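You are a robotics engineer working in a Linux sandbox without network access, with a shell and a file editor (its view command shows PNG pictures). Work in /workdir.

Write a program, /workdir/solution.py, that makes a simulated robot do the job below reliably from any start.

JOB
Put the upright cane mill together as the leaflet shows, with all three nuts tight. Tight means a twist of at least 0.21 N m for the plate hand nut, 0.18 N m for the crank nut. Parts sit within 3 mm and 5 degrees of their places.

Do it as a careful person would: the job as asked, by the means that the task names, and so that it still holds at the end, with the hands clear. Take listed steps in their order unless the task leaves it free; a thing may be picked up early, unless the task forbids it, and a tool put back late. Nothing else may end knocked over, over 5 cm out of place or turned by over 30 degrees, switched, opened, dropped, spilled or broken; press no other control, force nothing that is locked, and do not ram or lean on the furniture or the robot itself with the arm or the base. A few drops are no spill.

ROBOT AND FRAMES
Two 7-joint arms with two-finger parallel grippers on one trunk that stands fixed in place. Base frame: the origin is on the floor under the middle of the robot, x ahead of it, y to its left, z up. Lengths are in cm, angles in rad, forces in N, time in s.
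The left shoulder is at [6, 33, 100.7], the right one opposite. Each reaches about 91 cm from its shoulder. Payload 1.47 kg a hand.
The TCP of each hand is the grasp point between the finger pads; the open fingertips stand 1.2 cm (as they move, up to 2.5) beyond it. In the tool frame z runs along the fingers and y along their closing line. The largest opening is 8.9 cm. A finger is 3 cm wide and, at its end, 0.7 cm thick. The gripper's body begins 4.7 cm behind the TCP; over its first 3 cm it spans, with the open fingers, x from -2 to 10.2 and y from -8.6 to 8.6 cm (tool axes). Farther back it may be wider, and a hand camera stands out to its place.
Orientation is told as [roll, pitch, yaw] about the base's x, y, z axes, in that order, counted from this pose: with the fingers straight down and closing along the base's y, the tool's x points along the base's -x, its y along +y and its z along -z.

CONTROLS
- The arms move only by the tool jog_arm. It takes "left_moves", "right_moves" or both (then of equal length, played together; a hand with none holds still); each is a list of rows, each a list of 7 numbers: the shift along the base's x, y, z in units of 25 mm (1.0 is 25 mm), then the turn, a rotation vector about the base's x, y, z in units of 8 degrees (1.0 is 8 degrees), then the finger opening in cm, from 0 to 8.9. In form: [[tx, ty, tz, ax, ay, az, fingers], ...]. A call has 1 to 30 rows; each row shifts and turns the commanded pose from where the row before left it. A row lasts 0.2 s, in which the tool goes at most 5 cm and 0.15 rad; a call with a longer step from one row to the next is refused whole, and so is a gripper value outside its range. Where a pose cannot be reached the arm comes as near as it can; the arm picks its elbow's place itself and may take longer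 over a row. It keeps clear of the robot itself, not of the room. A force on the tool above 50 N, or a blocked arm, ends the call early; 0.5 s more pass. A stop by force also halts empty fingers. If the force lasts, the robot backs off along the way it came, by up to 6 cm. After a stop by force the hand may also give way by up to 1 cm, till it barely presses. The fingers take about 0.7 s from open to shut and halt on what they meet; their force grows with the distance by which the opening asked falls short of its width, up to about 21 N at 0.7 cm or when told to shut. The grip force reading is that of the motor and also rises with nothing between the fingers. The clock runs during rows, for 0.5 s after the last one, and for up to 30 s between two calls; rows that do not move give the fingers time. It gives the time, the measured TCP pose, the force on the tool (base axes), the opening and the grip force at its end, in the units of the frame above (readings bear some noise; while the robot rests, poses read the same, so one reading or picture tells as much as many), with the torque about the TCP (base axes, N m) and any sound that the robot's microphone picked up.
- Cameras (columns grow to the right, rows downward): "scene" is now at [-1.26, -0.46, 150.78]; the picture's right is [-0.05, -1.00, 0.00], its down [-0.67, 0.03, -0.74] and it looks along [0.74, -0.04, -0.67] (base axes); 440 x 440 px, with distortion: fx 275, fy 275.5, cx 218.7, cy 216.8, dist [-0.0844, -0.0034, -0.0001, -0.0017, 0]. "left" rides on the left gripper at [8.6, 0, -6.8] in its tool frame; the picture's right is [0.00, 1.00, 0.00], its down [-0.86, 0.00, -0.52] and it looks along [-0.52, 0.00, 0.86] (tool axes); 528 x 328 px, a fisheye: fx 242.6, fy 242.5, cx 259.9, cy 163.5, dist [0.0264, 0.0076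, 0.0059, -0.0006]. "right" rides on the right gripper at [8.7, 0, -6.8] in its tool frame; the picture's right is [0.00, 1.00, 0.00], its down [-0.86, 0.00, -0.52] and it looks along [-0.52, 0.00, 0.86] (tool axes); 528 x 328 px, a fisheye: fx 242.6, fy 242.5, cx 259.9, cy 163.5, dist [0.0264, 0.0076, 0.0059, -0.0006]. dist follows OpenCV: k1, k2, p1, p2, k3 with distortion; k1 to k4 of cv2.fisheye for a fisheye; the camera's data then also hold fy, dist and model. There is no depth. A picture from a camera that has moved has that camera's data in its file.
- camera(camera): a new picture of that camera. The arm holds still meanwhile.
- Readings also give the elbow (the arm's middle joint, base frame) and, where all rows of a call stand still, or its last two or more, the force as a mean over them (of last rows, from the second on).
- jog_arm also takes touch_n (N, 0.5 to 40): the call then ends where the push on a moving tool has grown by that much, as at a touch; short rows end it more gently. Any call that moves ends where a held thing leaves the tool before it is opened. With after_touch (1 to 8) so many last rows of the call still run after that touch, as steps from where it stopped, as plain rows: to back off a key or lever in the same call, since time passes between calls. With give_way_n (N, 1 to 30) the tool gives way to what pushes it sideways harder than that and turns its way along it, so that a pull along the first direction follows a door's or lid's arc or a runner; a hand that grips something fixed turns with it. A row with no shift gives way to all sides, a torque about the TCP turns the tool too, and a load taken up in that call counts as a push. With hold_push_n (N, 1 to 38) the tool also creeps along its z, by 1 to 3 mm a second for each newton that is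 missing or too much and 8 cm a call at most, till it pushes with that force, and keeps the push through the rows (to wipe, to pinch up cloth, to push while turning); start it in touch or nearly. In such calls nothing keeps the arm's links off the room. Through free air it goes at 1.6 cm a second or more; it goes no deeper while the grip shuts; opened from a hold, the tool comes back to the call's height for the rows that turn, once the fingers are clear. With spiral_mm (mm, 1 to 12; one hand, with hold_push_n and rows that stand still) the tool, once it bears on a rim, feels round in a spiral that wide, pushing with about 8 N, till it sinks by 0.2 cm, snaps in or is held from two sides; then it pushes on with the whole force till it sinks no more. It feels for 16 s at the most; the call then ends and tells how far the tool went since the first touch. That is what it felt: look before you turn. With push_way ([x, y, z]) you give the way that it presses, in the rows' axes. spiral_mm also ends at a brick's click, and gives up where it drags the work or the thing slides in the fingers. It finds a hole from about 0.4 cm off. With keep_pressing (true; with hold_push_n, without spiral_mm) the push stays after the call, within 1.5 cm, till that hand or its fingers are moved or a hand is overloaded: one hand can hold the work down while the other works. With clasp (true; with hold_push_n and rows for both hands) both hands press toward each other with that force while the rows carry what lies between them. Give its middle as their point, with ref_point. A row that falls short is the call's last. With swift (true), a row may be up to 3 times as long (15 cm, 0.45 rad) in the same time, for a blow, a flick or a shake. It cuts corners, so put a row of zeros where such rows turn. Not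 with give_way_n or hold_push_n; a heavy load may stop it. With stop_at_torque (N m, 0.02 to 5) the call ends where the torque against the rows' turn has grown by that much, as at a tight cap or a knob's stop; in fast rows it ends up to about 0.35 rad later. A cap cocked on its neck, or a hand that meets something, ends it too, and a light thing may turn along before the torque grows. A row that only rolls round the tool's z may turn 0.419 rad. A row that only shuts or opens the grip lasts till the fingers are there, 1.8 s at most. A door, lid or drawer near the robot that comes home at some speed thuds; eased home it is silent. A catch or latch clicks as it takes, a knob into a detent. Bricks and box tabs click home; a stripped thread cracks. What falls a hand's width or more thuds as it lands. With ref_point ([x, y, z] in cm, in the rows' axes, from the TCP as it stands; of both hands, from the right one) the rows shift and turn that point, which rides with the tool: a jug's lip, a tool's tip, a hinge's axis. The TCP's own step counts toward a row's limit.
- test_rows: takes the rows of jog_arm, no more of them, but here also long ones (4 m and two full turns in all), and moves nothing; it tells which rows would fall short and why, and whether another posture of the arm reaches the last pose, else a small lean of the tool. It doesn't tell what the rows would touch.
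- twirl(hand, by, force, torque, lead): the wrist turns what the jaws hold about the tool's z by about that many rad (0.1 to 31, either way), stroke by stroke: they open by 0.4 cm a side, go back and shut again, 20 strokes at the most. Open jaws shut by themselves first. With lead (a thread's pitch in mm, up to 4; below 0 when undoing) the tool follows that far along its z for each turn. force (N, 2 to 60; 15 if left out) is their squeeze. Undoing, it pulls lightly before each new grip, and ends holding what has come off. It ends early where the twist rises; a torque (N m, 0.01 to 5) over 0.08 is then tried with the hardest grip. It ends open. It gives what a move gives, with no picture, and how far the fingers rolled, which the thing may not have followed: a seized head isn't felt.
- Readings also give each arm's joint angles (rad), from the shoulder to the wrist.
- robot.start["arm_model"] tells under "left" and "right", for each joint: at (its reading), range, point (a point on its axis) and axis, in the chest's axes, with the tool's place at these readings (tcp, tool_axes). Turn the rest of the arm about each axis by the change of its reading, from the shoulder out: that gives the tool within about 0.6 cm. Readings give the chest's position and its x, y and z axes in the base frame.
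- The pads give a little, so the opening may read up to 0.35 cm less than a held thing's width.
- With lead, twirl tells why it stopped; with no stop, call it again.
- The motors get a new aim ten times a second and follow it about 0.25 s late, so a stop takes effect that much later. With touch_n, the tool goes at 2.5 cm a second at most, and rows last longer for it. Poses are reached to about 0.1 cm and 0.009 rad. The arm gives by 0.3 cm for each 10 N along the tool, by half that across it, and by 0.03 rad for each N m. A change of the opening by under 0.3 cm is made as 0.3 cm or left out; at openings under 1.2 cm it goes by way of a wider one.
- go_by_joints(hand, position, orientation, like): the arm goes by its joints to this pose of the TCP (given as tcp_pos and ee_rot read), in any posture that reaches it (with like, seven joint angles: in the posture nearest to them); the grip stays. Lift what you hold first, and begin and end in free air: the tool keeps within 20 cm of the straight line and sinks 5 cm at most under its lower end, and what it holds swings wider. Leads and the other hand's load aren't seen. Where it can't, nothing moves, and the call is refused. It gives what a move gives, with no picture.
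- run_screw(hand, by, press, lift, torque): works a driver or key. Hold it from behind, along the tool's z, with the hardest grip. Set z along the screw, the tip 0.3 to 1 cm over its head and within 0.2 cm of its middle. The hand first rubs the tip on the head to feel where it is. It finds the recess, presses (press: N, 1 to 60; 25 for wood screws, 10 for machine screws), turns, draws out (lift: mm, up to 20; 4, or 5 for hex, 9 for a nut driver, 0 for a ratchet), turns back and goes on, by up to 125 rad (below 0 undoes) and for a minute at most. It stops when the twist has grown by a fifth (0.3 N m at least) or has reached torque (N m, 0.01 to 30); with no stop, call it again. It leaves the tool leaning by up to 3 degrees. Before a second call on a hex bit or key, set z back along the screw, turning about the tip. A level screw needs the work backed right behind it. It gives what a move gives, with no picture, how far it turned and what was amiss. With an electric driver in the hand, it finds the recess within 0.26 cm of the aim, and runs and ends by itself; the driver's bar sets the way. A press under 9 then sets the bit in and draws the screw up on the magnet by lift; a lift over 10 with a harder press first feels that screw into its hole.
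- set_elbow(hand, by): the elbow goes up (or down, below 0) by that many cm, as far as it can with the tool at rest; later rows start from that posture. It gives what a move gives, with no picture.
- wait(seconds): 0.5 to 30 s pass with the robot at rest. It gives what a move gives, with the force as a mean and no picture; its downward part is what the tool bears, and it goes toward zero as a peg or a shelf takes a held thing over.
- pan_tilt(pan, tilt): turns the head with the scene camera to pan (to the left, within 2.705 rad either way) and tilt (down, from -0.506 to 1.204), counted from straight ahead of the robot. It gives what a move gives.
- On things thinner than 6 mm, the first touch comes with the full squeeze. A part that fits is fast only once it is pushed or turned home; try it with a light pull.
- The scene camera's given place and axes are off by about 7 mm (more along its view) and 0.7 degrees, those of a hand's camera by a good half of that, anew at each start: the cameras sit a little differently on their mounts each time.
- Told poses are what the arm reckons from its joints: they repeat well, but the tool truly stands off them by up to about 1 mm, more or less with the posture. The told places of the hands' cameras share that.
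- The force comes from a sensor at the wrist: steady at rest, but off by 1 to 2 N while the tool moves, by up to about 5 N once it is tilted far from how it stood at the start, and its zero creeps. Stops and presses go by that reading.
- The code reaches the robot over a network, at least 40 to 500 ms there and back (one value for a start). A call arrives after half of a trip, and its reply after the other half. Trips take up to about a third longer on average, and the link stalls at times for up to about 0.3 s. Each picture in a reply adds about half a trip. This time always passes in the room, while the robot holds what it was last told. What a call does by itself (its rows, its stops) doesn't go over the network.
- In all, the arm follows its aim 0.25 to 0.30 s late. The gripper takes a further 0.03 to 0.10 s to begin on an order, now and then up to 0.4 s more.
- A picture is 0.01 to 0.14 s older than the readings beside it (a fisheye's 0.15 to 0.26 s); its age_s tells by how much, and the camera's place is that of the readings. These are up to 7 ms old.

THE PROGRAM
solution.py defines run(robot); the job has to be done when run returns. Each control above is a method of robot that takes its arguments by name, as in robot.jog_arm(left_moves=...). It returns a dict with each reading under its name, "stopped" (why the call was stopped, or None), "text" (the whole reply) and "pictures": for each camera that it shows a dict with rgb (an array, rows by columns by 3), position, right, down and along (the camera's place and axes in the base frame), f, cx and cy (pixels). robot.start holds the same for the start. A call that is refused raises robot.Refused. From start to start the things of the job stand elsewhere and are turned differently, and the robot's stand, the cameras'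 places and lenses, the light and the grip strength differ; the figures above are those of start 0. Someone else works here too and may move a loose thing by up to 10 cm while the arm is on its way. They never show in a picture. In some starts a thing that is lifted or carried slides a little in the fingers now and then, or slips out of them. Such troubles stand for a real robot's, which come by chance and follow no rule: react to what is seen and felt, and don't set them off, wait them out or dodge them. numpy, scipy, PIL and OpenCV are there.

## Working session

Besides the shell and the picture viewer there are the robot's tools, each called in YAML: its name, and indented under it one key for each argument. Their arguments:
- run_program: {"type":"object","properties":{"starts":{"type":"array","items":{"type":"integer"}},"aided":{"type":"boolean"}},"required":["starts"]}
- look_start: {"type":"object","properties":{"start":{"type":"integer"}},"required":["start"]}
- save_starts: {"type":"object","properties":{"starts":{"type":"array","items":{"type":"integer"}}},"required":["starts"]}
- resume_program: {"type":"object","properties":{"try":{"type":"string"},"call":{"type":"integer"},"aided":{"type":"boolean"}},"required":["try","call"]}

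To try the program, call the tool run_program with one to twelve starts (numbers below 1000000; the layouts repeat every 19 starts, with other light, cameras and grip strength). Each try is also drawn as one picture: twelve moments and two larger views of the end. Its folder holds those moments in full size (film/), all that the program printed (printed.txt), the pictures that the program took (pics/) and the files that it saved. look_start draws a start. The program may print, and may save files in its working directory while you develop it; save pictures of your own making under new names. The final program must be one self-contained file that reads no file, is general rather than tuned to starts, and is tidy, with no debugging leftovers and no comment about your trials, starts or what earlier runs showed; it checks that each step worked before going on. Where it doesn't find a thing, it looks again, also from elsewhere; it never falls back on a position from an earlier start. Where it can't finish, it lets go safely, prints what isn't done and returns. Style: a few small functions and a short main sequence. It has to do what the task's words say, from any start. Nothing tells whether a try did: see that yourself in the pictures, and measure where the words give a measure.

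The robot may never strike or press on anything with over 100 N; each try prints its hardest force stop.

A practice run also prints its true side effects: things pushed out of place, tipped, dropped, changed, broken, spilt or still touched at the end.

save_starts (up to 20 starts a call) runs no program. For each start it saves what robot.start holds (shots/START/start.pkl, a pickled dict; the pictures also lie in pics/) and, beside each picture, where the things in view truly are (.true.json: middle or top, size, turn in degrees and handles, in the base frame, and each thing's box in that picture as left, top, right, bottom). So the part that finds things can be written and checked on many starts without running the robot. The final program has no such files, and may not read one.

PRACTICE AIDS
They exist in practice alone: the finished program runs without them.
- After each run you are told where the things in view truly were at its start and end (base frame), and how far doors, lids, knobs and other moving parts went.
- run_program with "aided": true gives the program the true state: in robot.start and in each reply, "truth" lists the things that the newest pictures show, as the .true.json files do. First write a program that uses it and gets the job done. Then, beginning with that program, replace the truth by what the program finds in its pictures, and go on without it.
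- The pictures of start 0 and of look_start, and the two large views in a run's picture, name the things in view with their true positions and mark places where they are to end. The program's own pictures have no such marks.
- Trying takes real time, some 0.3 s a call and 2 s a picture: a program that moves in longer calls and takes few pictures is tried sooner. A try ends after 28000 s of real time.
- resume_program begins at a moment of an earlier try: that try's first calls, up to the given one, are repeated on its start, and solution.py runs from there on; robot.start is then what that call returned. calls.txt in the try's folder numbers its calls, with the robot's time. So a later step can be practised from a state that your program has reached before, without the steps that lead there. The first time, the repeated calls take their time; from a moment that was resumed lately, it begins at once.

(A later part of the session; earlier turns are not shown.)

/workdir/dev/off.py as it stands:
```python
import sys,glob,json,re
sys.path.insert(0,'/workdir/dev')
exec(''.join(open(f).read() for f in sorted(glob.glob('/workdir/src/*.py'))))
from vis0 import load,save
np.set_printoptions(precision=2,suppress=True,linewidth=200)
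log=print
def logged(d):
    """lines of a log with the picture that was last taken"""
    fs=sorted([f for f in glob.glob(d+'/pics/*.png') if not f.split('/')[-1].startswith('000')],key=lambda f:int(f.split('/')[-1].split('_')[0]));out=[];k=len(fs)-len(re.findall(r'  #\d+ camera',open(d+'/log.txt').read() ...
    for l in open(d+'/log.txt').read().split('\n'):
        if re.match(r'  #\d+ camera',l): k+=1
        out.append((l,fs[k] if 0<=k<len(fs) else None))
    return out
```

run_program:
  starts: [29,35,37,40,41,44,46,47,49,50,52,53]
  aided: true

```text
start 29: the program ran to its end; ended at 1940 s after 1029 calls; force stops 0; side effects: none; picture: runs/027_start29/film.png
truly, at the start (base frame, cm): brass bush middle [56.9, -20.2, 75.1], turned -61.0 degrees; brass bush middle [52.0, -24.2, 75.1], turned -93.0 degrees; brass bush middle [55.4, -33.7, 75.1], turned -88.0 degrees; brass bush middle [62.3, -19.8, 75.1], turned -89.0 degrees; brass bush middle [63.6, -25.6, 75.1], turned -105.0 degrees; brass bush middle [75.0, -37.3, 75.1], turned -59.0 degrees; driving roller middle [71.0, 37.5, 81.7], turned -90.0 degrees; side roller middle [71.0, 29.0, 79.9], turned -90.0 degrees; side roller middle [71.0, 20.5, 79.9], turned -90.0 degrees; cane guide middle [71.1, 14.2, 78.6], turned -90.0 degrees; spacer sleeve middle [68.0, -45.7, 78.0], turned -70.0 degrees; spacer sleeve middle [60.8, -38.4, 78.0], turned -65.0 degrees; mill top plate middle [58.1, 26.1, 75.5], turned -101.0 degrees; mill crank middle [83.0, -26.4, 76.7], turned -80.0 degrees; plate hand nut middle [59.4, -11.4, 74.9], turned -86.0 degrees; plate hand nut middle [70.4, -24.1, 74.9], turned -114.0 degrees
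truly, at the end (base frame, cm): brass bush middle [70.7, -3.0, 77.3], turned -92.0 degrees; brass bush middle [67.4, 0.8, 86.3], turned -8.0 degrees; brass bush middle [67.4, -6.8, 86.3], turned 8.0 degrees; brass bush middle [70.7, -2.9, 86.3], turned -60.0 degrees; driving roller middle [70.7, -3.0, 83.8], turned -101.0 degrees; side roller middle [67.4, -6.8, 82.0], turned -98.0 degrees; side roller middle [67.4, 0.8, 82.0], turned -88.0 degrees; cane guide middle [66.7, -3.0, 79.7], turned -90.0 degrees; spacer sleeve middle [69.9, -10.8, 81.4], turned -42.0 degrees; spacer sleeve middle [70.1, 4.8, 81.4], turned -55.0 degrees; mill top plate middle [69.0, -2.9, 86.9], turned -90.0 degrees; mill crank middle [83.0, -26.4, 76.7], turned -80.0 degrees; plate hand nut middle [70.0, -10.8, 87.3], turned -18.0 degrees; plate hand nut middle [70.0, 4.8, 87.3], turned -72.0 degrees; crank nut middle [66.2, -37.1, 74.9], turned -61.0 degrees; leaflet middle [100.0, -0.5, 87.3], turned -85.0 degrees
crank: the crank is no longer where it was
crank: the crank is no longer where it was
crank: the crank is no longer where it was
crank: the crank is no longer where it was
crank: the crank is no longer where it was
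crank: the crank is no longer where it was
crank: the crank is no longer where it was
crank: the crank is no longer where it was
crank: the crank is no longer where it was
crank: the crank is no longer where it was
GAVE UP the crank could not be fitted

start 35: the program ran to its end; ended at 2152 s after 997 calls; force stops 0; side effects: none; picture: runs/027_start35/film.png
truly, at the start (base frame, cm): brass bush middle [61.7, -16.2, 75.1], turned -63.0 degrees; brass bush middle [57.6, -28.4, 75.1], turned -69.0 degrees; brass bush middle [54.9, -35.5, 75.1], turned -96.0 degrees; brass bush middle [53.5, -21.1, 75.1], turned -117.0 degrees; brass bush middle [63.4, -23.9, 75.1], turned -109.0 degrees; brass bush middle [64.4, -30.8, 75.1], turned -109.0 degrees; driving roller middle [71.0, 37.5, 81.7], turned -90.0 degrees; side roller middle [71.0, 29.0, 79.9], turned -90.0 degrees; side roller middle [71.0, 20.5, 79.9], turned -90.0 degrees; cane guide middle [71.1, 14.2, 78.6], turned -90.0 degrees; spacer sleeve middle [69.1, -38.2, 78.0], turned -124.0 degrees; spacer sleeve middle [72.8, -45.3, 78.0], turned -119.0 degrees; mill top plate middle [58.2, 26.8, 75.5], turned -70.0 degrees; mill crank middle [85.5, -25.3, 76.7], turned -104.0 degrees; plate hand nut middle [71.8, -20.7, 74.9], turned -57.0 degrees; plate hand nut middle [76.1, -30.7, 74.9], turned -91.0 degrees
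truly, at the end (base frame, cm): brass bush middle [67.5, 0.9, 86.3], turned 44.0 degrees; brass bush middle [70.6, -3.0, 86.3], turned -90.0 degrees; brass bush middle [67.3, -6.8, 86.3], turned -54.0 degrees; driving roller middle [70.6, -3.0, 83.8], turned -96.0 degrees; side roller middle [67.3, -6.8, 82.0], turned -107.0 degrees; side roller middle [67.5, 0.9, 82.0], turned -100.0 degrees; cane guide middle [66.8, -3.0, 79.7], turned -90.0 degrees; spacer sleeve middle [70.0, -10.8, 81.4], turned -96.0 degrees; spacer sleeve middle [69.9, 4.8, 81.4], turned -85.0 degrees; mill top plate middle [69.0, -3.0, 86.9], turned -90.0 degrees; mill crank middle [74.5, -3.0, 91.5], turned 0.0 degrees; plate hand nut middle [70.0, -10.8, 87.3], turned -23.0 degrees; plate hand nut middle [70.0, 4.8, 87.3], turned -47.0 degrees; crank nut middle [70.6, -3.0, 90.8], turned 138.0 degrees
bush: the bush is no longer where it was
DONE

start 37: the program ran to its end; ended at 1781 s after 831 calls; force stops 0; side effects: none; picture: runs/027_start37/film.png
truly, at the start (base frame, cm): brass bush middle [59.3, -16.7, 75.1], turned -70.0 degrees; brass bush middle [52.6, -22.6, 75.1], turned -106.0 degrees; brass bush middle [57.6, -31.9, 75.1], turned -71.0 degrees; brass bush middle [54.4, -15.1, 75.1], turned -110.0 degrees; brass bush middle [74.7, -23.4, 75.1], turned -69.0 degrees; brass bush middle [64.3, -31.5, 75.1], turned -126.0 degrees; driving roller middle [71.0, 37.5, 81.7], turned -90.0 degrees; side roller middle [71.0, 29.0, 79.9], turned -90.0 degrees; side roller middle [71.0, 20.5, 79.9], turned -90.0 degrees; cane guide middle [71.1, 14.2, 78.6], turned -90.0 degrees; spacer sleeve middle [60.5, -36.5, 78.0], turned -84.0 degrees; spacer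 sleeve middle [52.7, -42.4, 78.0], turned -128.0 degrees; mill top plate middle [60.8, 23.3, 75.5], turned -96.0 degrees; mill crank middle [78.3, -14.8, 76.7], turned -94.0 degrees; plate hand nut middle [66.8, -24.6, 74.9], turned -70.0 degrees; plate hand nut middle [76.3, -29.5, 74.9], turned -110.0 degrees
truly, at the end (base frame, cm): brass bush middle [67.4, -6.8, 86.2], turned 10.0 degrees; brass bush middle [67.4, 0.9, 86.2], turned -29.0 degrees; brass bush middle [70.6, -2.9, 86.3], turned -89.0 degrees; driving roller middle [70.6, -2.9, 83.8], turned -90.0 degrees; side roller middle [67.4, -6.8, 82.0], turned -104.0 degrees; side roller middle [67.4, 0.8, 82.0], turned -100.0 degrees; cane guide middle [66.8, -3.0, 79.7], turned -90.0 degrees; spacer sleeve middle [70.1, -10.8, 81.4], turned -65.0 degrees; spacer sleeve middle [70.1, 4.8, 81.4], turned -103.0 degrees; mill top plate middle [68.9, -3.0, 86.9], turned -90.0 degrees; mill crank middle [78.3, -14.8, 76.7], turned -94.0 degrees; plate hand nut middle [55.6, 1.0, 75.0], turned -24.0 degrees; plate hand nut middle [76.3, -29.5, 74.9], turned -110.0 degrees; crank nut middle [68.8, -37.2, 74.9], turned -84.0 degrees
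plate hand nut: stopped in row 8 (right hand)
plate hand nut: it found no way there; nothin
plate hand nut: it found no way there; nothin
plate hand nut: it found no way there; nothin
plate hand nut: it found no way there; nothin
plate hand nut: it found no way there; nothin
plate hand nut: it found no way there; nothin
plate hand nut: it found no way there; nothin
plate hand nut: it found no way there; nothin
plate hand nut: it found no way there; nothin
GAVE UP the plate hand nut could not be fitted

start 40: the program ran to its end; ended at 1730 s after 949 calls; force stops 0; side effects: none; picture: runs/027_start40/film.png
truly, at the start (base frame, cm): brass bush middle [53.2, -13.4, 75.1], turned -113.0 degrees; brass bush middle [54.4, -29.6, 75.1], turned -83.0 degrees; brass bush middle [52.0, -34.4, 75.1], turned -91.0 degrees; brass bush middle [59.7, -14.1, 75.1], turned -72.0 degrees; brass bush middle [62.4, -26.2, 75.1], turned -98.0 degrees; brass bush middle [63.3, -31.3, 75.1], turned -118.0 degrees; driving roller middle [71.0, 37.5, 81.7], turned -90.0 degrees; side roller middle [71.0, 29.0, 79.9], turned -90.0 degrees; side roller middle [71.0, 20.5, 79.9], turned -90.0 degrees; cane guide middle [71.1, 14.2, 78.6], turned -90.0 degrees; spacer sleeve middle [57.6, -40.1, 78.0], turned -121.0 degrees; spacer sleeve middle [63.1, -45.2, 78.0], turned -67.0 degrees; mill top plate middle [55.9, 24.5, 75.5], turned -84.0 degrees; mill crank middle [79.9, -18.1, 76.7], turned -61.0 degrees; plate hand nut middle [67.1, -20.8, 74.9], turned -108.0 degrees; plate hand nut middle [71.1, -30.4, 74.9], turned -58.0 degrees
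truly, at the end (base frame, cm): 
bush: the bush is no longer where it was
bush: stopped in row 4 (right hand): the held
spacer sleeve: stopped in row 17 (right hand)
spacer sleeve: it found no way there; nothing
spacer sleeve: stopped in row 10 (right hand)
spacer sleeve: stopped in row 6 (right hand):
spacer sleeve: it found no way there; nothing
spacer sleeve: it found no way there; nothing
spacer sleeve: it found no way there; nothing
spacer sleeve: it found no way there; nothing
spacer sleeve: it found no way there; nothing
spacer sleeve: it found no way there; nothing
spacer sleeve: it found no way there; nothing
spacer sleeve: it found no way there; nothing
spacer sleeve: it found no way there; nothing
GAVE UP the spacer sleeve could not be fitted

start 41: the program ran to its end; ended at 1504 s after 821 calls; force stops 0; side effects: none; picture: runs/027_start41/film.png
truly, at the start (base frame, cm): brass bush middle [57.0, -16.9, 75.1], turned -64.0 degrees; brass bush middle [54.9, -22.2, 75.1], turned -121.0 degrees; brass bush middle [52.5, -32.4, 75.1], turned -93.0 degrees; brass bush middle [59.9, -23.5, 75.1], turned -113.0 degrees; brass bush middle [74.8, -32.3, 75.1], turned -82.0 degrees; brass bush middle [58.2, -34.5, 75.1], turned -85.0 degrees; driving roller middle [71.0, 37.5, 81.7], turned -90.0 degrees; side roller middle [71.0, 29.0, 79.9], turned -90.0 degrees; side roller middle [71.0, 20.5, 79.9], turned -90.0 degrees; cane guide middle [71.1, 14.2, 78.6], turned -90.0 degrees; spacer sleeve middle [56.2, -44.2, 78.0], turned -67.0 degrees; spacer sleeve middle [73.1, -43.2, 78.0], turned -56.0 degrees; mill top plate middle [59.1, 19.6, 75.5], turned -83.0 degrees; mill crank middle [76.1, -23.3, 76.7], turned -101.0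 degrees; plate hand nut middle [69.3, -19.9, 74.9], turned -76.0 degrees; plate hand nut middle [67.3, -25.9, 74.9], turned -85.0 degrees
truly, at the end (base frame, cm): brass bush middle [57.0, -16.9, 75.1], turned -64.0 degrees; brass bush middle [57.7, -4.6, 75.1], turned -107.0 degrees; brass bush middle [74.8, -32.3, 75.1], turned -82.0 degrees; driving roller middle [70.6, -3.1, 83.8], turned -85.0 degrees; side roller middle [67.4, -6.8, 82.0], turned -84.0 degrees; side roller middle [67.4, 0.8, 82.0], turned -109.0 degrees; cane guide middle [66.8, -3.0, 79.7], turned -90.0 degrees; spacer sleeve middle [55.7, 5.1, 75.0], turned -110.0 degrees; spacer sleeve middle [70.0, 4.9, 81.4], turned -69.0 degrees; mill top plate middle [59.1, 19.6, 75.5], turned -83.0 degrees; mill crank middle [76.1, -23.3, 76.7], turned -101.0 degrees; plate hand nut middle [69.3, -19.9, 74.9], turned -76.0 degrees; plate hand nut middle [67.3, -25.9, 74.9], turned -85.0 degrees; crank nut middle [63.4, -30.6, 74.9], turned -82.0 degrees
bush: stopped in row 12 (right hand): the hel
spacer sleeve: stopped in row 12 (right hand)
spacer sleeve: stopped in row 8 (right hand):
spacer sleeve: stopped in row 6 (right hand):
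spacer sleeve: it found no way there; nothing
spacer sleeve: it found no way there; nothing
spacer sleeve: it found no way there; nothing
spacer sleeve: it found no way there; nothing
spacer sleeve: it found no way there; nothing
spacer sleeve: it found no way there; nothing
spacer sleeve: it found no way there; nothing
spacer sleeve: it found no way there; nothing
spacer sleeve: it found no way there; nothing
GAVE UP the spacer sleeve could not be fitted

start 44: the program ran to its end; ended at 1945 s after 1083 calls; force stops 0; side effects: none; picture: runs/027_start44/film.png
truly, at the start (base frame, cm): brass bush middle [58.4, -16.1, 75.1], turned -80.0 degrees; brass bush middle [55.5, -23.7, 75.1], turned -108.0 degrees; brass bush middle [53.1, -36.8, 75.1], turned -75.0 degrees; brass bush middle [65.1, -19.5, 75.1], turned -98.0 degrees; brass bush middle [63.1, -25.1, 75.1], turned -108.0 degrees; brass bush middle [59.0, -37.4, 75.1], turned -77.0 degrees; driving roller middle [71.0, 37.5, 81.7], turned -90.0 degrees; side roller middle [71.0, 29.0, 79.9], turned -90.0 degrees; side roller middle [71.0, 20.5, 79.9], turned -90.0 degrees; cane guide middle [71.1, 14.2, 78.6], turned -90.0 degrees; spacer sleeve middle [53.0, -42.3, 78.0], turned -98.0 degrees; spacer sleeve middle [72.1, -42.9, 78.0], turned -94.0 degrees; mill top plate middle [58.9, 18.2, 75.5], turned -66.0 degrees; mill crank middle [82.7, -28.6, 76.7], turned -78.0 degrees; plate hand nut middle [82.6, -20.0, 74.9], turned -92.0 degrees; plate hand nut middle [74.2, -33.5, 74.9], turned -107.0 degrees
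truly, at the end (base frame, cm): brass bush middle [67.4, 0.8, 86.3], turned 1.0 degrees; brass bush middle [70.6, -3.0, 86.3], turned -73.0 degrees; brass bush middle [67.4, -6.8, 86.3], turned -7.0 degrees; driving roller middle [70.7, -2.9, 83.8], turned -90.0 degrees; side roller middle [67.4, -6.8, 82.0], turned -104.0 degrees; side roller middle [67.4, 0.8, 82.0], turned -99.0 degrees; cane guide middle [66.8, -3.0, 79.7], turned -90.0 degrees; spacer sleeve middle [70.0, -10.8, 81.4], turned -81.0 degrees; spacer sleeve middle [70.1, 4.8, 81.4], turned -74.0 degrees; mill top plate middle [69.0, -3.0, 86.9], turned -90.0 degrees; mill crank middle [82.7, -28.6, 76.7], turned -78.0 degrees; plate hand nut middle [82.6, -20.0, 74.9], turned -92.0 degrees; plate hand nut middle [70.0, 4.8, 87.3], turned -71.0 degrees; crank nut middle [58.1, -31.4, 74.9], turned -88.0 degrees
plate hand nut: it found no way there; nothin
plate hand nut: it found no way there; nothin
plate hand nut: it found no way there; nothin
plate hand nut: it found no way there; nothin
plate hand nut: it found no way there; nothin
plate hand nut: it found no way there; nothin
plate hand nut: it found no way there; nothin
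plate hand nut: it found no way there; nothin
plate hand nut: it found no way there; nothin
plate hand nut: it found no way there; nothin
GAVE UP the plate hand nut could not be fitted

start 46: the program ran to its end; ended at 1973 s after 1004 calls; force stops 0; side effects: none; picture: runs/027_start46/film.png
truly, at the start (base frame, cm): brass bush middle [54.6, -16.4, 75.1], turned -106.0 degrees; brass bush middle [53.3, -26.9, 75.1], turned -58.0 degrees; brass bush middle [52.7, -35.0, 75.1], turned -82.0 degrees; brass bush middle [64.3, -21.7, 75.1], turned -85.0 degrees; brass bush middle [65.7, -28.6, 75.1], turned -91.0 degrees; brass bush middle [58.1, -36.6, 75.1], turned -60.0 degrees; driving roller middle [71.0, 37.5, 81.7], turned -90.0 degrees; side roller middle [71.0, 29.0, 79.9], turned -90.0 degrees; side roller middle [71.0, 20.5, 79.9], turned -90.0 degrees; cane guide middle [71.1, 14.2, 78.6], turned -90.0 degrees; spacer sleeve middle [63.9, -37.5, 78.0], turned -92.0 degrees; spacer sleeve middle [64.8, -46.1, 78.0], turned -102.0 degrees; mill top plate middle [61.0, 25.1, 75.5], turned -80.0 degrees; mill crank middle [76.6, -27.5, 76.7], turned -82.0 degrees; plate hand nut middle [70.4, -19.6, 74.9], turned -108.0 degrees; plate hand nut middle [59.1, -27.3, 74.9], turned -56.0 degrees
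truly, at the end (base frame, cm): brass bush middle [67.4, 0.9, 86.3], turned -27.0 degrees; brass bush middle [70.6, -3.0, 86.3], turned -86.0 degrees; brass bush middle [67.3, -6.8, 86.3], turned -15.0 degrees; driving roller middle [70.6, -3.0, 83.8], turned -96.0 degrees; side roller middle [67.3, -6.8, 82.0], turned -107.0 degrees; side roller middle [67.4, 0.9, 82.0], turned -100.0 degrees; cane guide middle [66.8, -3.0, 79.7], turned -90.0 degrees; spacer sleeve middle [70.0, -10.8, 81.4], turned -84.0 degrees; spacer sleeve middle [70.0, 4.8, 81.4], turned -78.0 degrees; mill top plate middle [68.9, -3.0, 86.9], turned -90.0 degrees; mill crank middle [74.5, -2.9, 91.5], turned 1.0 degrees; plate hand nut middle [70.0, -10.8, 87.3], turned -94.0 degrees; plate hand nut middle [70.0, 4.8, 87.3], turned -22.0 degrees; crank nut middle [70.6, -3.0, 90.8], turned 155.0 degrees
bush: the bush is not seen in its seat
crank: the crank is no longer where it was
DONE

start 47: the program ran to its end; ended at 2205 s after 977 calls; force stops 0; side effects: none; picture: runs/027_start47/film.png
truly, at the start (base frame, cm): brass bush middle [56.4, -13.5, 75.1], turned -115.0 degrees; brass bush middle [54.1, -21.0, 75.1], turned -113.0 degrees; brass bush middle [53.4, -28.7, 75.1], turned -84.0 degrees; brass bush middle [64.8, -23.3, 75.1], turned -99.0 degrees; brass bush middle [62.6, -29.3, 75.1], turned -89.0 degrees; brass bush middle [56.7, -34.1, 75.1], turned -96.0 degrees; driving roller middle [71.0, 37.5, 81.7], turned -90.0 degrees; side roller middle [71.0, 29.0, 79.9], turned -90.0 degrees; side roller middle [71.0, 20.5, 79.9], turned -90.0 degrees; cane guide middle [71.1, 14.2, 78.6], turned -90.0 degrees; spacer sleeve middle [68.1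, -44.5, 78.0], turned -127.0 degrees; spacer sleeve middle [63.7, -35.7, 78.0], turned -84.0 degrees; mill top plate middle [56.1, 19.6, 75.5], turned -91.0 degrees; mill crank middle [76.7, -26.6, 76.7], turned -92.0 degrees; plate hand nut middle [62.3, -17.5, 74.9], turned -121.0 degrees; plate hand nut middle [71.8, -20.0, 74.9], turned -120.0 degrees
truly, at the end (base frame, cm): brass bush middle [67.4, 0.9, 86.3], turned -24.0 degrees; brass bush middle [67.3, -6.7, 86.3], turned -30.0 degrees; brass bush middle [70.6, -3.0, 86.3], turned -82.0 degrees; driving roller middle [70.6, -3.0, 83.8], turned -96.0 degrees; side roller middle [67.3, -6.8, 82.0], turned -81.0 degrees; side roller middle [67.5, 0.9, 82.0], turned -75.0 degrees; cane guide middle [66.8, -3.0, 79.7], turned -90.0 degrees; spacer sleeve middle [70.0, -10.8, 81.4], turned -97.0 degrees; spacer sleeve middle [70.0, 4.9, 81.4], turned -66.0 degrees; mill top plate middle [68.9, -2.9, 86.9], turned -90.0 degrees; mill crank middle [74.5, -3.0, 91.5], turned 0.0 degrees; plate hand nut middle [70.0, 4.8, 87.3], turned -57.0 degrees; plate hand nut middle [70.0, -10.8, 87.3], turned -111.0 degrees; crank nut middle [70.6, -3.0, 90.8], turned 143.0 degrees
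DONE

start 49: the program ran to its end; ended at 2272 s after 1081 calls; force stops 1, the hardest at 50 N; side effects: none; picture: runs/027_start49/film.png
truly, at the start (base frame, cm): brass bush middle [60.9, -17.6, 75.1], turned -67.0 degrees; brass bush middle [55.4, -23.2, 75.1], turned -120.0 degrees; brass bush middle [55.3, -36.0, 75.1], turned -100.0 degrees; brass bush middle [60.2, -22.4, 75.1], turned -84.0 degrees; brass bush middle [55.8, -30.7, 75.1], turned -114.0 degrees; brass bush middle [61.2, -35.7, 75.1], turned -112.0 degrees; driving roller middle [71.0, 37.5, 81.7], turned -90.0 degrees; side roller middle [71.0, 29.0, 79.9], turned -90.0 degrees; side roller middle [71.0, 20.5, 79.9], turned -90.0 degrees; cane guide middle [71.1, 14.2, 78.6], turned -90.0 degrees; spacer sleeve middle [53.4, -42.5, 78.0], turned -83.0 degrees; spacer sleeve middle [72.3, -37.5, 78.0], turned -70.0 degrees; mill top plate middle [57.0, 20.3, 75.5], turned -84.0 degrees; mill crank middle [82.4, -16.7, 76.7], turned -65.0 degrees; plate hand nut middle [66.8, -21.5, 74.9], turned -69.0 degrees; plate hand nut middle [74.0, -31.7, 74.9], turned -96.0 degrees
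truly, at the end (base frame, cm): brass bush middle [70.6, -3.0, 86.3], turned -162.0 degrees; brass bush middle [67.3, -6.7, 86.3], turned -29.0 degrees; brass bush middle [67.5, 0.9, 86.3], turned 128.0 degrees; driving roller middle [70.5, -3.0, 83.8], turned -94.0 degrees; side roller middle [67.3, -6.7, 82.0], turned -105.0 degrees; side roller middle [67.5, 0.9, 82.0], turned -102.0 degrees; cane guide middle [66.8, -3.0, 79.7], turned -90.0 degrees; spacer sleeve middle [70.0, -10.8, 81.4], turned -62.0 degrees; spacer sleeve middle [70.1, 4.8, 81.4], turned -40.0 degrees; mill top plate middle [69.0, -3.0, 86.9], turned -90.0 degrees; mill crank middle [74.4, -3.0, 91.5], turned 1.0 degrees; plate hand nut middle [70.0, -10.8, 87.3], turned -23.0 degrees; plate hand nut middle [70.0, 4.8, 87.3], turned -55.0 degrees; crank nut middle [70.6, -3.0, 90.8], turned 142.0 degrees
bush: the bush is no longer where it was
bush: stopped in row 6 (right hand): the held
crank nut: stopped in row 5 (right hand): the
DONE

start 50: the program ran to its end; ended at 1387 s after 682 calls; force stops 0; side effects: none; picture: runs/027_start50/film.png
truly, at the start (base frame, cm): brass bush middle [60.3, -16.2, 75.1], turned -99.0 degrees; brass bush middle [52.7, -24.3, 75.1], turned -65.0 degrees; brass bush middle [54.9, -31.3, 75.1], turned -83.0 degrees; brass bush middle [58.3, -10.3, 75.1], turned -114.0 degrees; brass bush middle [67.2, -18.5, 75.1], turned -87.0 degrees; brass bush middle [59.7, -26.5, 75.1], turned -65.0 degrees; driving roller middle [71.0, 37.5, 81.7], turned -90.0 degrees; side roller middle [71.0, 29.0, 79.9], turned -90.0 degrees; side roller middle [71.0, 20.5, 79.9], turned -90.0 degrees; cane guide middle [71.1, 14.2, 78.6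], turned -90.0 degrees; spacer sleeve middle [67.8, -45.2, 78.0], turned -118.0 degrees; spacer sleeve middle [61.6, -44.3, 78.0], turned -63.0 degrees; mill top plate middle [55.8, 16.2, 75.5], turned -98.0 degrees; mill crank middle [77.4, -16.8, 76.7], turned -91.0 degrees; plate hand nut middle [77.1, -26.3, 74.9], turned -90.0 degrees; plate hand nut middle [66.3, -32.4, 74.9], turned -127.0 degrees
truly, at the end (base frame, cm): brass bush middle [60.3, -16.2, 75.1], turned -99.0 degrees; brass bush middle [52.7, -24.3, 75.1], turned -65.0 degrees; brass bush middle [58.3, -10.3, 75.1], turned -114.0 degrees; driving roller middle [70.6, -3.0, 83.8], turned -91.0 degrees; side roller middle [67.4, -6.9, 82.0], turned -106.0 degrees; side roller middle [67.4, 0.8, 82.0], turned -96.0 degrees; cane guide middle [66.8, -3.0, 79.7], turned -90.0 degrees; spacer sleeve middle [55.6, 1.1, 75.0], turned 70.0 degrees; spacer sleeve middle [55.7, 1.0, 77.0], turned -110.0 degrees; mill top plate middle [55.8, 16.2, 75.5], turned -98.0 degrees; mill crank middle [77.4, -16.8, 76.7], turned -91.0 degrees; plate hand nut middle [77.1, -26.3, 74.9], turned -90.0 degrees; plate hand nut middle [66.3, -32.4, 74.9], turned -127.0 degrees; crank nut middle [79.5, -34.4, 74.9], turned -78.0 degrees
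spacer sleeve: stopped in row 7 (right hand):
spacer sleeve: it found no way there; nothing
spacer sleeve: it found no way there; nothing
spacer sleeve: it found no way there; nothing
spacer sleeve: it found no way there; nothing
spacer sleeve: it found no way there; nothing
spacer sleeve: it found no way there; nothing
spacer sleeve: it found no way there; nothing
spacer sleeve: it found no way there; nothing
spacer sleeve: it found no way there; nothing
GAVE UP the spacer sleeve could not be fitted

start 52: the program ran to its end; ended at 2301 s after 1009 calls; force stops 0; side effects: none; picture: runs/027_start52/film.png
truly, at the start (base frame, cm): brass bush middle [61.6, -18.1, 75.1], turned -106.0 degrees; brass bush middle [56.3, -27.2, 75.1], turned -101.0 degrees; brass bush middle [58.2, -33.5, 75.1], turned -80.0 degrees; brass bush middle [53.2, -14.2, 75.1], turned -99.0 degrees; brass bush middle [61.0, -24.4, 75.1], turned -90.0 degrees; brass bush middle [63.7, -32.9, 75.1], turned -93.0 degrees; driving roller middle [71.0, 37.5, 81.7], turned -90.0 degrees; side roller middle [71.0, 29.0, 79.9], turned -90.0 degrees; side roller middle [71.0, 20.5, 79.9], turned -90.0 degrees; cane guide middle [71.1, 14.2, 78.6], turned -90.0 degrees; spacer sleeve middle [60.1, -47.1, 78.0], turned -122.0 degrees; spacer sleeve middle [69.6, -45.3, 78.0], turned -125.0 degrees; mill top plate middle [57.4, 25.8, 75.5], turned -92.0 degrees; mill crank middle [83.3, -26.8, 76.7], turned -90.0 degrees; plate hand nut middle [58.8, -12.8, 74.9], turned -101.0 degrees; plate hand nut middle [76.9, -26.3, 74.9], turned -105.0 degrees
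truly, at the end (base frame, cm): brass bush middle [67.4, -6.7, 86.3], turned 6.0 degrees; brass bush middle [70.7, -3.0, 86.3], turned -91.0 degrees; brass bush middle [67.5, 0.9, 86.3], turned -18.0 degrees; driving roller middle [70.6, -3.0, 83.8], turned -96.0 degrees; side roller middle [67.3, -6.7, 82.0], turned -105.0 degrees; side roller middle [67.5, 0.9, 82.0], turned -99.0 degrees; cane guide middle [66.8, -3.0, 79.7], turned -90.0 degrees; spacer sleeve middle [70.0, -10.8, 81.4], turned -91.0 degrees; spacer sleeve middle [70.0, 4.8, 81.4], turned -99.0 degrees; mill top plate middle [69.0, -3.0, 86.9], turned -90.0 degrees; mill crank middle [74.5, -3.0, 91.5], turned 0.0 degrees; plate hand nut middle [70.0, -10.8, 87.3], turned -36.0 degrees; plate hand nut middle [70.0, 4.8, 87.3], turned -67.0 degrees; crank nut middle [70.6, -3.0, 90.8], turned 101.0 degrees
DONE

start 53: the program ran to its end; ended at 2309 s after 986 calls; force stops 0; side effects: none; picture: runs/027_start53/film.png
truly, at the start (base frame, cm): brass bush middle [52.8, -12.7, 75.1], turned -90.0 degrees; brass bush middle [57.4, -22.8, 75.1], turned -80.0 degrees; brass bush middle [53.3, -33.2, 75.1], turned -111.0 degrees; brass bush middle [60.6, -13.5, 75.1], turned -72.0 degrees; brass bush middle [62.5, -21.8, 75.1], turned -65.0 degrees; brass bush middle [62.2, -35.3, 75.1], turned -54.0 degrees; driving roller middle [71.0, 37.5, 81.7], turned -90.0 degrees; side roller middle [71.0, 29.0, 79.9], turned -90.0 degrees; side roller middle [71.0, 20.5, 79.9], turned -90.0 degrees; cane guide middle [71.1, 14.2, 78.6], turned -90.0 degrees; spacer sleeve middle [52.4, -44.3, 78.0], turned -84.0 degrees; spacer sleeve middle [70.1, -40.9, 78.0], turned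 -121.0 degrees; mill top plate middle [59.3, 21.5, 75.5], turned -110.0 degrees; mill crank middle [80.3, -29.2, 76.7], turned -71.0 degrees; plate hand nut middle [70.8, -19.0, 74.9], turned -91.0 degrees; plate hand nut middle [71.6, -29.9, 74.9], turned -118.0 degrees
truly, at the end (base frame, cm): brass bush middle [67.3, -6.8, 86.3], turned -13.0 degrees; brass bush middle [67.5, 0.9, 86.3], turned 18.0 degrees; brass bush middle [70.6, -3.0, 86.3], turned -43.0 degrees; driving roller middle [70.7, -3.0, 83.8], turned -96.0 degrees; side roller middle [67.3, -6.8, 82.0], turned -107.0 degrees; side roller middle [67.5, 0.9, 82.0], turned -98.0 degrees; cane guide middle [66.8, -3.0, 79.7], turned -90.0 degrees; spacer sleeve middle [70.0, -10.8, 81.4], turned -61.0 degrees; spacer sleeve middle [70.0, 4.9, 81.4], turned -83.0 degrees; mill top plate middle [68.9, -3.0, 86.9], turned -90.0 degrees; mill crank middle [74.5, -3.0, 91.5], turned 0.0 degrees; plate hand nut middle [70.0, -10.8, 87.3], turned -89.0 degrees; plate hand nut middle [70.0, 4.8, 87.3], turned -68.0 degrees; crank nut middle [70.7, -3.0, 90.8], turned 105.0 degrees
DONE
```

```bash
cd /workdir; cat tr.sh; for r in 37 44 50; do echo == $r; grep -n -m1 -B12 "found no way" runs/027_start$r/log.txt | cut -c1-230; done
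```

```text
#!/bin/sh
# tr.sh run pattern before [max]: log lines before a trouble
grep -m ${4:-1} -B $3 -E "$2" $1/log.txt | sed -e 's/; the commanded.*//' -e 's/the force on the tool changed by as much as was asked/TOUCH/' -e 's/stopped in row \([0-9]*\) ([a-z]* hand):/@\1/' -e 's/ jog / /' -e 's/ g[0-9.]* / /' -e 's/ T\[[^]]*\]//' | cut -c1-${5:-220}
== 37
624-  #492 jog r t1005.5 [54.14 -11.56 77.02] [0.005 0.351 1.749] F[0.9 1.1 1.1] T[-0.1 0.14 -0.05] w2.99 g27.7 
625-grasp plate hand nut [ 54.37 -12.67  74.  ] -80.0 [ 0.03 -0.    3.22]
626-  #493 jog r t1009.3 [54.16 -11.54 86.57] [0.005 0.351 1.747] F[0.7 1.0 0.8] T[-0.09 0.09 -0.05] w2.99 g27.9 
627-  #494 jog r t1012.2 [54.54 1.34 86.59] [0.0 0.351 2.791] F[0.5 1.0 0.8] T[-0.12 0.1 -0.05] w2.99 g27.9 
628-  #495 jog r t1019.1 [54.56 1.33 82.21] [0.0 0.351 2.789] F[0.8 0.9 0.8] T[-0.11 0.14 -0.05] w2.99 g27.9 {'touch_n': 3}
629-  #496 jog r t1026.0 [54.54 1.39 77.73] [0.0 0.351 2.789] F[0.7 0.8 0.8] T[-0.09 0.12 -0.03] w2.99 g28.0 {'touch_n': 3}
630-  #497 jog r t1028.5 [54.54 1.37 77.0] [0.0 0.351 2.789] F[0.8 1.0 1.4] T[-0.1 0.14 -0.04] w2.99 g27.9 {'touch_n': 3} stopped in row 8 (right hand): the force on the tool changed by as much as was asked; the commanded pose now
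631-  #498 jog r t1030.2 [54.54 1.37 77.0] [0.0 0.351 2.789] F[0.9 0.6 1.1] T[-0.07 0.16 -0.04] w4.57 g0.1 
632-  #499 jog r t1033.0 [54.53 1.35 99.8] [-0.002 0.344 2.797] F[1.1 0.7 1.1] T[-0.09 0.19 -0.04] w4.57 g0.1 
633-  #500 go_ r t1035.1 [47.88 -14.03 99.5] [0.0 0.543 3.14] F[1.0 1.0 1.0] T[-0.14 0.19 -0.08] w4.57 g0.0  q [0.618, -0.342, -0.119, 2.478, -0.546, 0.581, 0.895]
634-  #501 jog r t1037.0 [47.88 -14.04 99.48] [0.002 0.543 3.14] F[1.0 0.7 0.8] T[-0.1 0.18 -0.06] w8.89 g0.2 
635-  #502 camera right
636:TROUBLE it found no way there; nothing moved 502
== 44
718-  #580 jog r t1082.8 [64.73 -31.0 99.47] [0.002 0.543 -3.14] F[0.0 1.2 0.6] T[-0.15 0.05 -0.1] w8.88 g0.1 
719-  #581 camera right
720-  #582 go_ r t1085.5 [49.61 -5.0 99.49] [0.005 0.546 -3.138] F[-0.4 0.9 0.6] T[-0.1 0.0 -0.06] w8.88 g0.1  q [-0.019, -0.15, 0.658, 2.262, -0.422, 0.597, 0.953]
721-  #583 jog r t1086.7 [49.65 -5.02 99.49] [0.004 0.544 -3.138] F[-0.4 1.0 0.7] T[-0.12 0.01 -0.07] w8.88 g0.1 
722-  #584 camera right
723-  #585 go_ r t1090.1 [45.67 -36.09 99.48] [0.004 0.541 -3.14] F[0.0 1.2 0.8] T[-0.16 0.07 -0.09] w8.88 g0.0  q [-0.159, -0.621, 0.073, 2.726, 0.176, 0.503, -0.22]
724-  #586 jog r t1091.3 [45.69 -36.08 99.48] [-0.005 0.541 3.14] F[-0.1 1.2 1.0] T[-0.15 0.06 -0.09] w8.88 g0.1 
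725-  #587 camera right
726-  #588 go_ r t1094.0 [70.72 -16.98 99.45] [-0.002 0.539 -3.14] F[-0.4 1.4 0.8] T[-0.18 0.02 -0.1] w8.88 g0.1  q [0.281, 0.318, -0.016, 1.758, -0.248, 0.557, 0.443]
727-  #589 jog r t1095.3 [70.71 -17.02 99.47] [-0.002 0.539 -3.142] F[-0.2 1.1 0.7] T[-0.14 0.04 -0.07] w8.88 g0.1 
728-  #590 camera right
729-survey 4 ckn ckn
730:TROUBLE it found no way there; nothing moved 590
== 50
402-  #324 jog r t635.5 [64.27 -47.07 77.17] [0.0 -0.002 -2.934] F[0.4 -0.1 0.5] T[0.04 0.05 0.01] w2.04 g28.0 
403-grasp spacer sleeve [ 64.25 -47.03  74.08] 12.0 [-0.   -0.    3.09]
404-  #325 jog r t639.2 [64.21 -47.06 86.59] [0.0 -0.002 -2.934] F[0.3 -0.3 -0.1] T[0.05 0.05 0.0] w2.04 g28.0 
405-  #326 jog r t643.9 [55.58 1.13 86.59] [0.002 0.002 2.794] F[0.4 -0.3 0.1] T[0.06 0.07 0.0] w2.04 g27.7 
406-  #327 jog r t650.7 [55.59 1.11 82.31] [0.002 0.002 2.794] F[0.3 0.1 0.2] T[0.0 0.06 0.0] w2.04 g27.8 {'touch_n': 3}
407-  #328 jog r t657.5 [55.62 1.09 77.79] [0.002 0.002 2.794] F[0.2 -0.3 0.0] T[0.06 0.04 0.0] w2.04 g28.2 {'touch_n': 3}
408-  #329 jog r t659.7 [55.65 1.11 77.15] [0.002 0.0 2.794] F[0.5 0.1 0.6] T[0.03 0.09 0.0] w2.04 g27.6 {'touch_n': 3} stopped in row 7 (right hand): the force on the tool changed by as much as was asked; the commanded pose now l
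409-  #330 jog r t661.6 [55.54 1.11 77.15] [0.002 0.0 2.794] F[0.3 -0.1 0.4] T[0.02 0.06 0.0] w3.64 g0.1 
410-  #331 jog r t664.5 [55.55 1.08 100.02] [0.0 0.002 2.794] F[0.1 -0.2 -0.1] T[0.04 0.03 0.01] w3.64 g0.0 
411-  #332 go_ r t666.8 [47.83 -14.03 99.59] [0.0 0.546 -3.14] F[0.2 -0.2 0.2] T[0.04 0.08 0.03] w3.64 g0.1  q [0.618, -0.346, -0.119, 2.48, -0.546, 0.579, 0.892]
412-  #333 jog r t668.2 [47.83 -13.99 99.58] [0.0 0.539 -3.14] F[0.4 -0.2 0.3] T[0.05 0.1 0.02] w8.83 g0.0 
413-  #334 camera right
414:TROUBLE it found no way there; nothing moved 334
```

```bash
cd /workdir && for r in 40 41 50 37; do echo == $r; grep -v '^  #' runs/027_start$r/log.txt | awk '/found no way/{c++} c<3' | grep -A400 -m1 TROUBLE | grep -v -E '^(sits|held|touch|closer|survey|STEP.* 0 [0-9]+$)' | grep -v -E 'TRUTH.* 0 \[' | cut -c1-190 | tail -32; done
```

```text
== 40
grasp bush [ 55.31 -23.89  74.23] -10.0 [-0.32 -0.    4.07]
grasp cane guide [70.83 14.16 74.73] -0.029057349578209823 [-1.32  0.01  7.78]
grasp roller [70.9  37.51 74.33] 0.0 [-3.22  0.   11.18]
grasp roller [70.91 29.   74.33] 0.0 [-3.2  -0.04 11.19]
grasp roller [70.92 20.53 74.33] 0.0 [-3.13 -0.02 11.17]
grasp spacer sleeve [ 57.5  -40.08  74.23] 0.0 [-2.09  0.    8.28]
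TROUBLE stopped in row 17 (right hand): the held thing left the tool; the commanded pose is now the measured one 369
STEP spacer sleeve 1 369
hints [(0.8, [55.0, -3.0, 75.0, 60.0]), (0.75, [55.0, -4.0, 75.0, 60.0]), (0.75, [55.0, -3.0, 75.0, 60.0]), (0.67, [57.0, -3.0, 79.0, 60.0])]
near [55.31 -3.43 75.33 60.  ] 74.22739931786431 [(0.75, [55.3, -3.4, 75.3, 60.0])]
shift [55.31 -3.43 74.83] 60.0 0 1.35
grasp spacer sleeve [55.31 -3.43 74.23] 60.0 [-0.    0.    3.03]
near [ 55.59   1.04  74.23 160.  ] 74.22739931786431 [(0.75, [55.8, 1.0, 75.3, 162.0])]
grasp spacer sleeve [59.59 -0.19 75.33] 162.0 [-2.48  0.01  4.56]
TROUBLE it found no way there; nothing moved 449
STEP spacer sleeve 2 449
all there 3
grasp spacer sleeve [ 63.04 -45.19  74.23] -40.0 [-2.22 -0.01  8.27]
TROUBLE stopped in row 10 (right hand): the held thing left the tool; the commanded pose is now the measured one 486
STEP spacer sleeve 3 486
all there 4
grasp spacer sleeve [55.97  0.93 74.23] 40.0 [-2.16 -0.01  8.25]
grasp spacer sleeve [ 57.49 -45.27  74.23] 0.0 [-2.14  0.01  8.31]
TROUBLE stopped in row 6 (right hand): the held thing left the tool; the commanded pose is now the measured one 560
STEP spacer sleeve 1 560
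hints [(0.79, [58.0, -48.0, 75.0, 96.0]), (0.77, [58.0, -48.0, 75.0, 96.0]), (0.75, [58.0, -48.0, 75.0, 96.0]), (0.65, [59.0, -47.0, 79.0, 96.0])]
near [ 57.95 -47.99  75.33  96.  ] 74.22739931786431 [(0.75, [58.0, -47.9, 75.3, 96.0])]
shift [ 57.84 -45.9   74.83] -84.0 20 0.38920221094212604
grasp spacer sleeve [ 58.05 -47.89  74.23] -84.0 [1.64 0.   3.71]
TROUBLE it found no way there; nothing moved 619
STEP spacer sleeve 2 619
hints [(0.76, [56.0, 1.0, 75.0, 162.0]), (0.76, [56.0, 1.0, 75.0, 162.0]), (0.72, [56.0, 1.0, 75.0, 162.0]), (0.65, [56.0, 2.0, 79.0, 162.0])]
== 41
grasp bush [ 54.87 -22.18  74.02] 30.0 [-0.23  0.    4.07]
TRUTH brass bush [67.4, 0.8, 80.5] -151.0 1 [79.4, 81.6]
grasp cane guide [71.01 14.18 74.74] -0.08030858137610153 [-1.34  0.    7.72]
grasp roller [71.02 37.49 74.34] 0.0 [-3.19  0.   11.13]
TRUTH driving roller [70.6, -2.9, 92.9] -90.0 1 [85.5, 100.4]
grasp roller [71.02 29.   74.34] 0.0 [-3.14  0.   11.18]
grasp roller [71.05 20.5  74.34] 0.0 [-3.14  0.02 11.18]
TRUTH side roller [67.4, 0.9, 85.9] -107.0 1 [80.3, 91.5]
grasp spacer sleeve [ 73.12 -43.1   74.02] 0.0 [-2.14 -0.01  8.28]
TROUBLE stopped in row 12 (right hand): the held thing left the tool; the commanded pose is now the measured one 322
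STEP spacer sleeve 1 322
all there 4
grasp spacer sleeve [ 73.14 -43.08  74.02] 0.0 [-2.09  0.01  8.25]
TROUBLE stopped in row 8 (right hand): the held thing left the tool; the commanded pose is now the measured one 358
STEP spacer sleeve 2 358
all there 4
grasp spacer sleeve [ 73.1  -43.    74.02] 20.0 [-2.12  0.01  8.28]
TRUTH spacer sleeve [70.1, 4.9, 94.0] -70.0 1 [90.0, 98.0]
grasp spacer sleeve [ 56.2  -44.15  74.02] 0.0 [-2.08  0.    8.25]
TROUBLE stopped in row 6 (right hand): the held thing left the tool; the commanded pose is now the measured one 432
STEP spacer sleeve 1 432
hints [(0.76, [54.0, -45.0, 75.0, 54.0]), (0.75, [54.0, -45.0, 75.0, 54.0]), (0.65, [56.0, -45.0, 79.0, 48.0]), (0.62, [54.0, -44.0, 79.0, 60.0])]
near [ 54.26 -45.04  75.12  54.  ] 74.01657114790537 [(0.74, [54.4, -44.9, 75.1, 54.0])]
TRUTH spacer sleeve [54.2, -44.8, 75.0] -36.0 90 [73.6, 76.5]
shift [ 54.36 -44.94  74.62] 54.0 0 1.365
grasp spacer sleeve [ 54.36 -44.94  74.02] 54.0 [ 0.02 -0.    3.04]
TROUBLE it found no way there; nothing moved 492
STEP spacer sleeve 2 492
hints [(0.75, [56.0, 5.0, 75.0, 162.0]), (0.73, [56.0, 5.0, 75.0, 162.0]), (0.7, [56.0, 5.0, 75.0, 156.0]), (0.61, [56.0, 4.0, 79.0, 162.0])]
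TROUBLE it found no way there; nothing moved 532
STEP spacer sleeve 3 532
hints [(0.74, [56.0, 5.0, 75.0, 162.0]), (0.72, [56.0, 5.0, 75.0, 162.0]), (0.71, [56.0, 5.0, 75.0, 156.0]), (0.6, [55.0, 4.0, 79.0, 162.0])]
== 50
TROUBLE stopped in row 7 (right hand): the held thing left the tool; the commanded pose is now the measured one 273
STEP spacer sleeve 1 273
hints [(0.81, [64.0, -47.0, 75.0, 12.0]), (0.8, [64.0, -47.0, 75.0, 12.0]), (0.79, [56.0, -45.0, 75.0, 6.0]), (0.78, [56.0, -45.0, 75.0, 6.0])]
near [ 64.45 -47.03  75.18  12.  ] 74.08399656540458 [(0.78, [64.3, -47.0, 75.2, 12.0]), (0.7, [56.1, -44.4, 75.2, 6.0])]
TRUTH spacer sleeve [64.2, -47.1, 75.0] 99.0 90 [73.6, 76.5]
shift [ 64.25 -47.03  74.68] 12.0 0 1.47
grasp spacer sleeve [ 64.25 -47.03  74.08] 12.0 [-0.   -0.    3.09]
TROUBLE it found no way there; nothing moved 334
STEP spacer sleeve 2 334
hints [(0.8, [56.0, -45.0, 75.0, 6.0]), (0.77, [56.0, 1.0, 75.0, 162.0]), (0.77, [56.0, -45.0, 75.0, 6.0]), (0.76, [56.0, 1.0, 75.0, 162.0])]
near [ 56.24 -44.51  75.18   6.  ] 74.08399656540458 [(0.75, [56.1, -44.6, 75.2, 6.0])]
TRUTH spacer sleeve [56.2, -44.6, 75.0] -86.0 90 [73.6, 76.5]
shift [ 56.14 -44.61  74.68] 6.0 0 0.8574569590271206
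grasp spacer sleeve [ 56.14 -44.61  74.08] 6.0 [ 0.06 -0.    3.03]
TROUBLE it found no way there; nothing moved 393
STEP spacer sleeve 3 393
hints [(0.84, [56.0, 1.0, 79.0, 162.0]), (0.83, [56.0, 1.0, 75.0, 162.0]), (0.82, [56.0, 1.0, 75.0, 162.0]), (0.82, [55.0, 1.0, 79.0, 162.0])]
== 37
TROUBLE stopped in row 8 (right hand): the held thing left the tool; the commanded pose is now the measured one 441
STEP plate hand nut 1 441
hints [(0.66, [55.0, -13.0, 75.0, 138.0]), (0.66, [54.0, -12.0, 75.0, 168.0]), (0.66, [54.0, -12.0, 75.0, 336.0]), (0.66, [54.0, -13.0, 75.0, 42.0])]
near [ 54.54 -12.55  75.42 138.  ] 74.00499290338252 [(0.65, [54.4, -12.7, 75.4, 204.0])]
bore [0.08 0.02 0.  ]
shift [ 54.32 -12.38  74.6 ] -80.0 20 -0.1581585949776755
grasp plate hand nut [ 54.37 -12.67  74.  ] -80.0 [ 0.03 -0.    3.22]
TROUBLE it found no way there; nothing moved 502
STEP plate hand nut 2 502
hints [(0.71, [50.0, 24.0, 75.0, 186.0]), (0.66, [56.0, 1.0, 75.0, 222.0]), (0.65, [56.0, 1.0, 75.0, 282.0]), (0.65, [56.0, 1.0, 75.0, 24.0])]
TROUBLE it found no way there; nothing moved 542
STEP plate hand nut 3 542
hints [(0.69, [50.0, 24.0, 75.0, 180.0]), (0.66, [56.0, 1.0, 75.0, 168.0]), (0.66, [56.0, 1.0, 75.0, 258.0]), (0.65, [50.0, -7.0, 75.0, 210.0])]
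```

```bash
cd /workdir && grep -n -m2 -B8 "crank is no longer" runs/027_start29/log.txt | cut -c1-200; grep -n -m1 -B8 "crank is no longer" runs/027_start46/log.txt | cut -c1-200;  grep -n -m1 -A40 "crank is no longer" runs/027_start46/log.txt | grep -v ' #' | cut -c1-200; cat dev/pic.py; python3 dev/pic.py runs/027_start29 "crank is no longer"
```

```text
925-  #756 camera right
926-  #757 go_ r t1558.3 [70.82 -16.86 99.79] [0.0 0.543 3.138] F[0.1 -1.3 0.8] T[0.18 0.08 0.06] w8.84 g0.2  q [0.323, 0.319, -0.058, 1.749, -0.232, 0.562, 0.442]
927-  #758 jog r t1560.4 [70.91 -16.73 99.78] [0.0 0.543 3.138] F[0.0 -1.5 1.0] T[0.2 0.09 0.08] w8.84 g0.0 
928-  #759 camera right
929-survey 4 ck ck
930-  #760 go_ r t1563.4 [83.05 -29.8 99.86] [0.001 0.525 3.14] F[-0.2 -1.3 0.9] T[0.17 0.04 0.05] w8.84 g0.1  q [0.045, 0.712, 0.003, 1.138, -0.04, 0.768, 0.072]
931-  #761 jog r t1566.3 [83.0 -29.81 83.57] [0.0 0.522 3.14] F[0.2 -1.5 0.8] T[0.19 0.11 0.07] w4.05 g0.1 
932-  #762 camera right
933:TROUBLE the crank is no longer where it was 762
--
960-  #785 camera right
961-  #786 go_ r t1599.5 [70.99 -16.77 99.8] [0.004 0.54 -3.14] F[0.4 -1.4 1.0] T[0.2 0.13 0.07] w8.89 g0.1  q [0.318, 0.326, -0.052, 1.737, -0.234, 0.569, 0.436]
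962-  #787 jog r t1600.8 [70.94 -16.77 99.76] [0.002 0.543 -3.14] F[0.3 -1.5 0.9] T[0.2 0.12 0.06] w8.89 g0.1 
963-  #788 camera right
964-survey 4 ck ckr
965-  #789 go_ r t1603.6 [83.08 -29.82 99.79] [-0.002 0.52 3.139] F[0.3 -1.6 0.6] T[0.21 0.09 0.07] w8.89 g0.1  q [0.042, 0.717, 0.009, 1.129, -0.04, 0.775, 0.07]
966-  #790 jog r t1605.9 [83.05 -29.79 83.57] [-0.002 0.522 3.139] F[0.1 -1.6 1.0] T[0.21 0.1 0.06] w4.05 g0.1 
967-  #791 camera right
968:TROUBLE the crank is no longer where it was 791
912-  #743 camera right
913-  #744 go_ r t1454.8 [64.8 -31.01 99.42] [0.0 0.539 -3.14] F[-0.4 -1.0 0.0] T[0.16 -0.01 0.08] w8.88 g0.2  q [0.147, 0.061, -0.112, 2.11, -0.03, 0.433, 0.059]
914-  #745 jog r t1456.0 [64.76 -30.96 99.44] [0.0 0.541 -3.14] F[-0.3 -0.9 -0.2] T[0.13 -0.03 0.07] w8.88 g0.1 
915-  #746 camera right
916-survey 1 ck ck
917-  #747 go_ r t1458.9 [76.24 -31.04 99.51] [-0.002 0.523 -3.14] F[-0.3 -1.2 -0.1] T[0.2 -0.01 0.1] w8.88 g0.1  q [-0.01, 0.438, 0.049, 1.585, -0.058, 0.597, 0.065]
918-  #748 jog r t1461.5 [76.15 -31.0 83.3] [-0.002 0.523 -3.14] F[0.1 -1.2 -0.1] T[0.18 0.03 0.1] w4.0 g0.0 
919-  #749 camera right
920:TROUBLE the crank is no longer where it was 749
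920:TROUBLE the crank is no longer where it was 749
921-STEP crank 1 749
927-sits crank 0 None
931-sits crank 0 None
935-sits crank 0 None
942-survey 1 ck ck
948-grasp crank [ 76.95 -31.26  73.98] 0.0 [-1.57 -0.01  5.24]
# pic.py run pattern : pictures at log lines
import sys
exec(open('/workdir/dev/off.py').read())
for l,f in logged(sys.argv[1]):
    if re.search(sys.argv[2],l): print(f) if len(sys.argv)>3 else print(f,l[:150])
runs/027_start29/pics/826_right.png TROUBLE the crank is no longer where it was 762
runs/027_start29/pics/856_right.png TROUBLE the crank is no longer where it was 791
runs/027_start29/pics/885_right.png TROUBLE the crank is no longer where it was 820
runs/027_start29/pics/915_right.png TROUBLE the crank is no longer where it was 849
runs/027_start29/pics/944_right.png TROUBLE the crank is no longer where it was 878
runs/027_start29/pics/974_right.png TROUBLE the crank is no longer where it was 907
runs/027_start29/pics/1003_right.png TROUBLE the crank is no longer where it was 936
runs/027_start29/pics/1032_right.png TROUBLE the crank is no longer where it was 965
runs/027_start29/pics/1065_right.png TROUBLE the crank is no longer where it was 997
runs/027_start29/pics/1097_right.png TROUBLE the crank is no longer where it was 1029
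```

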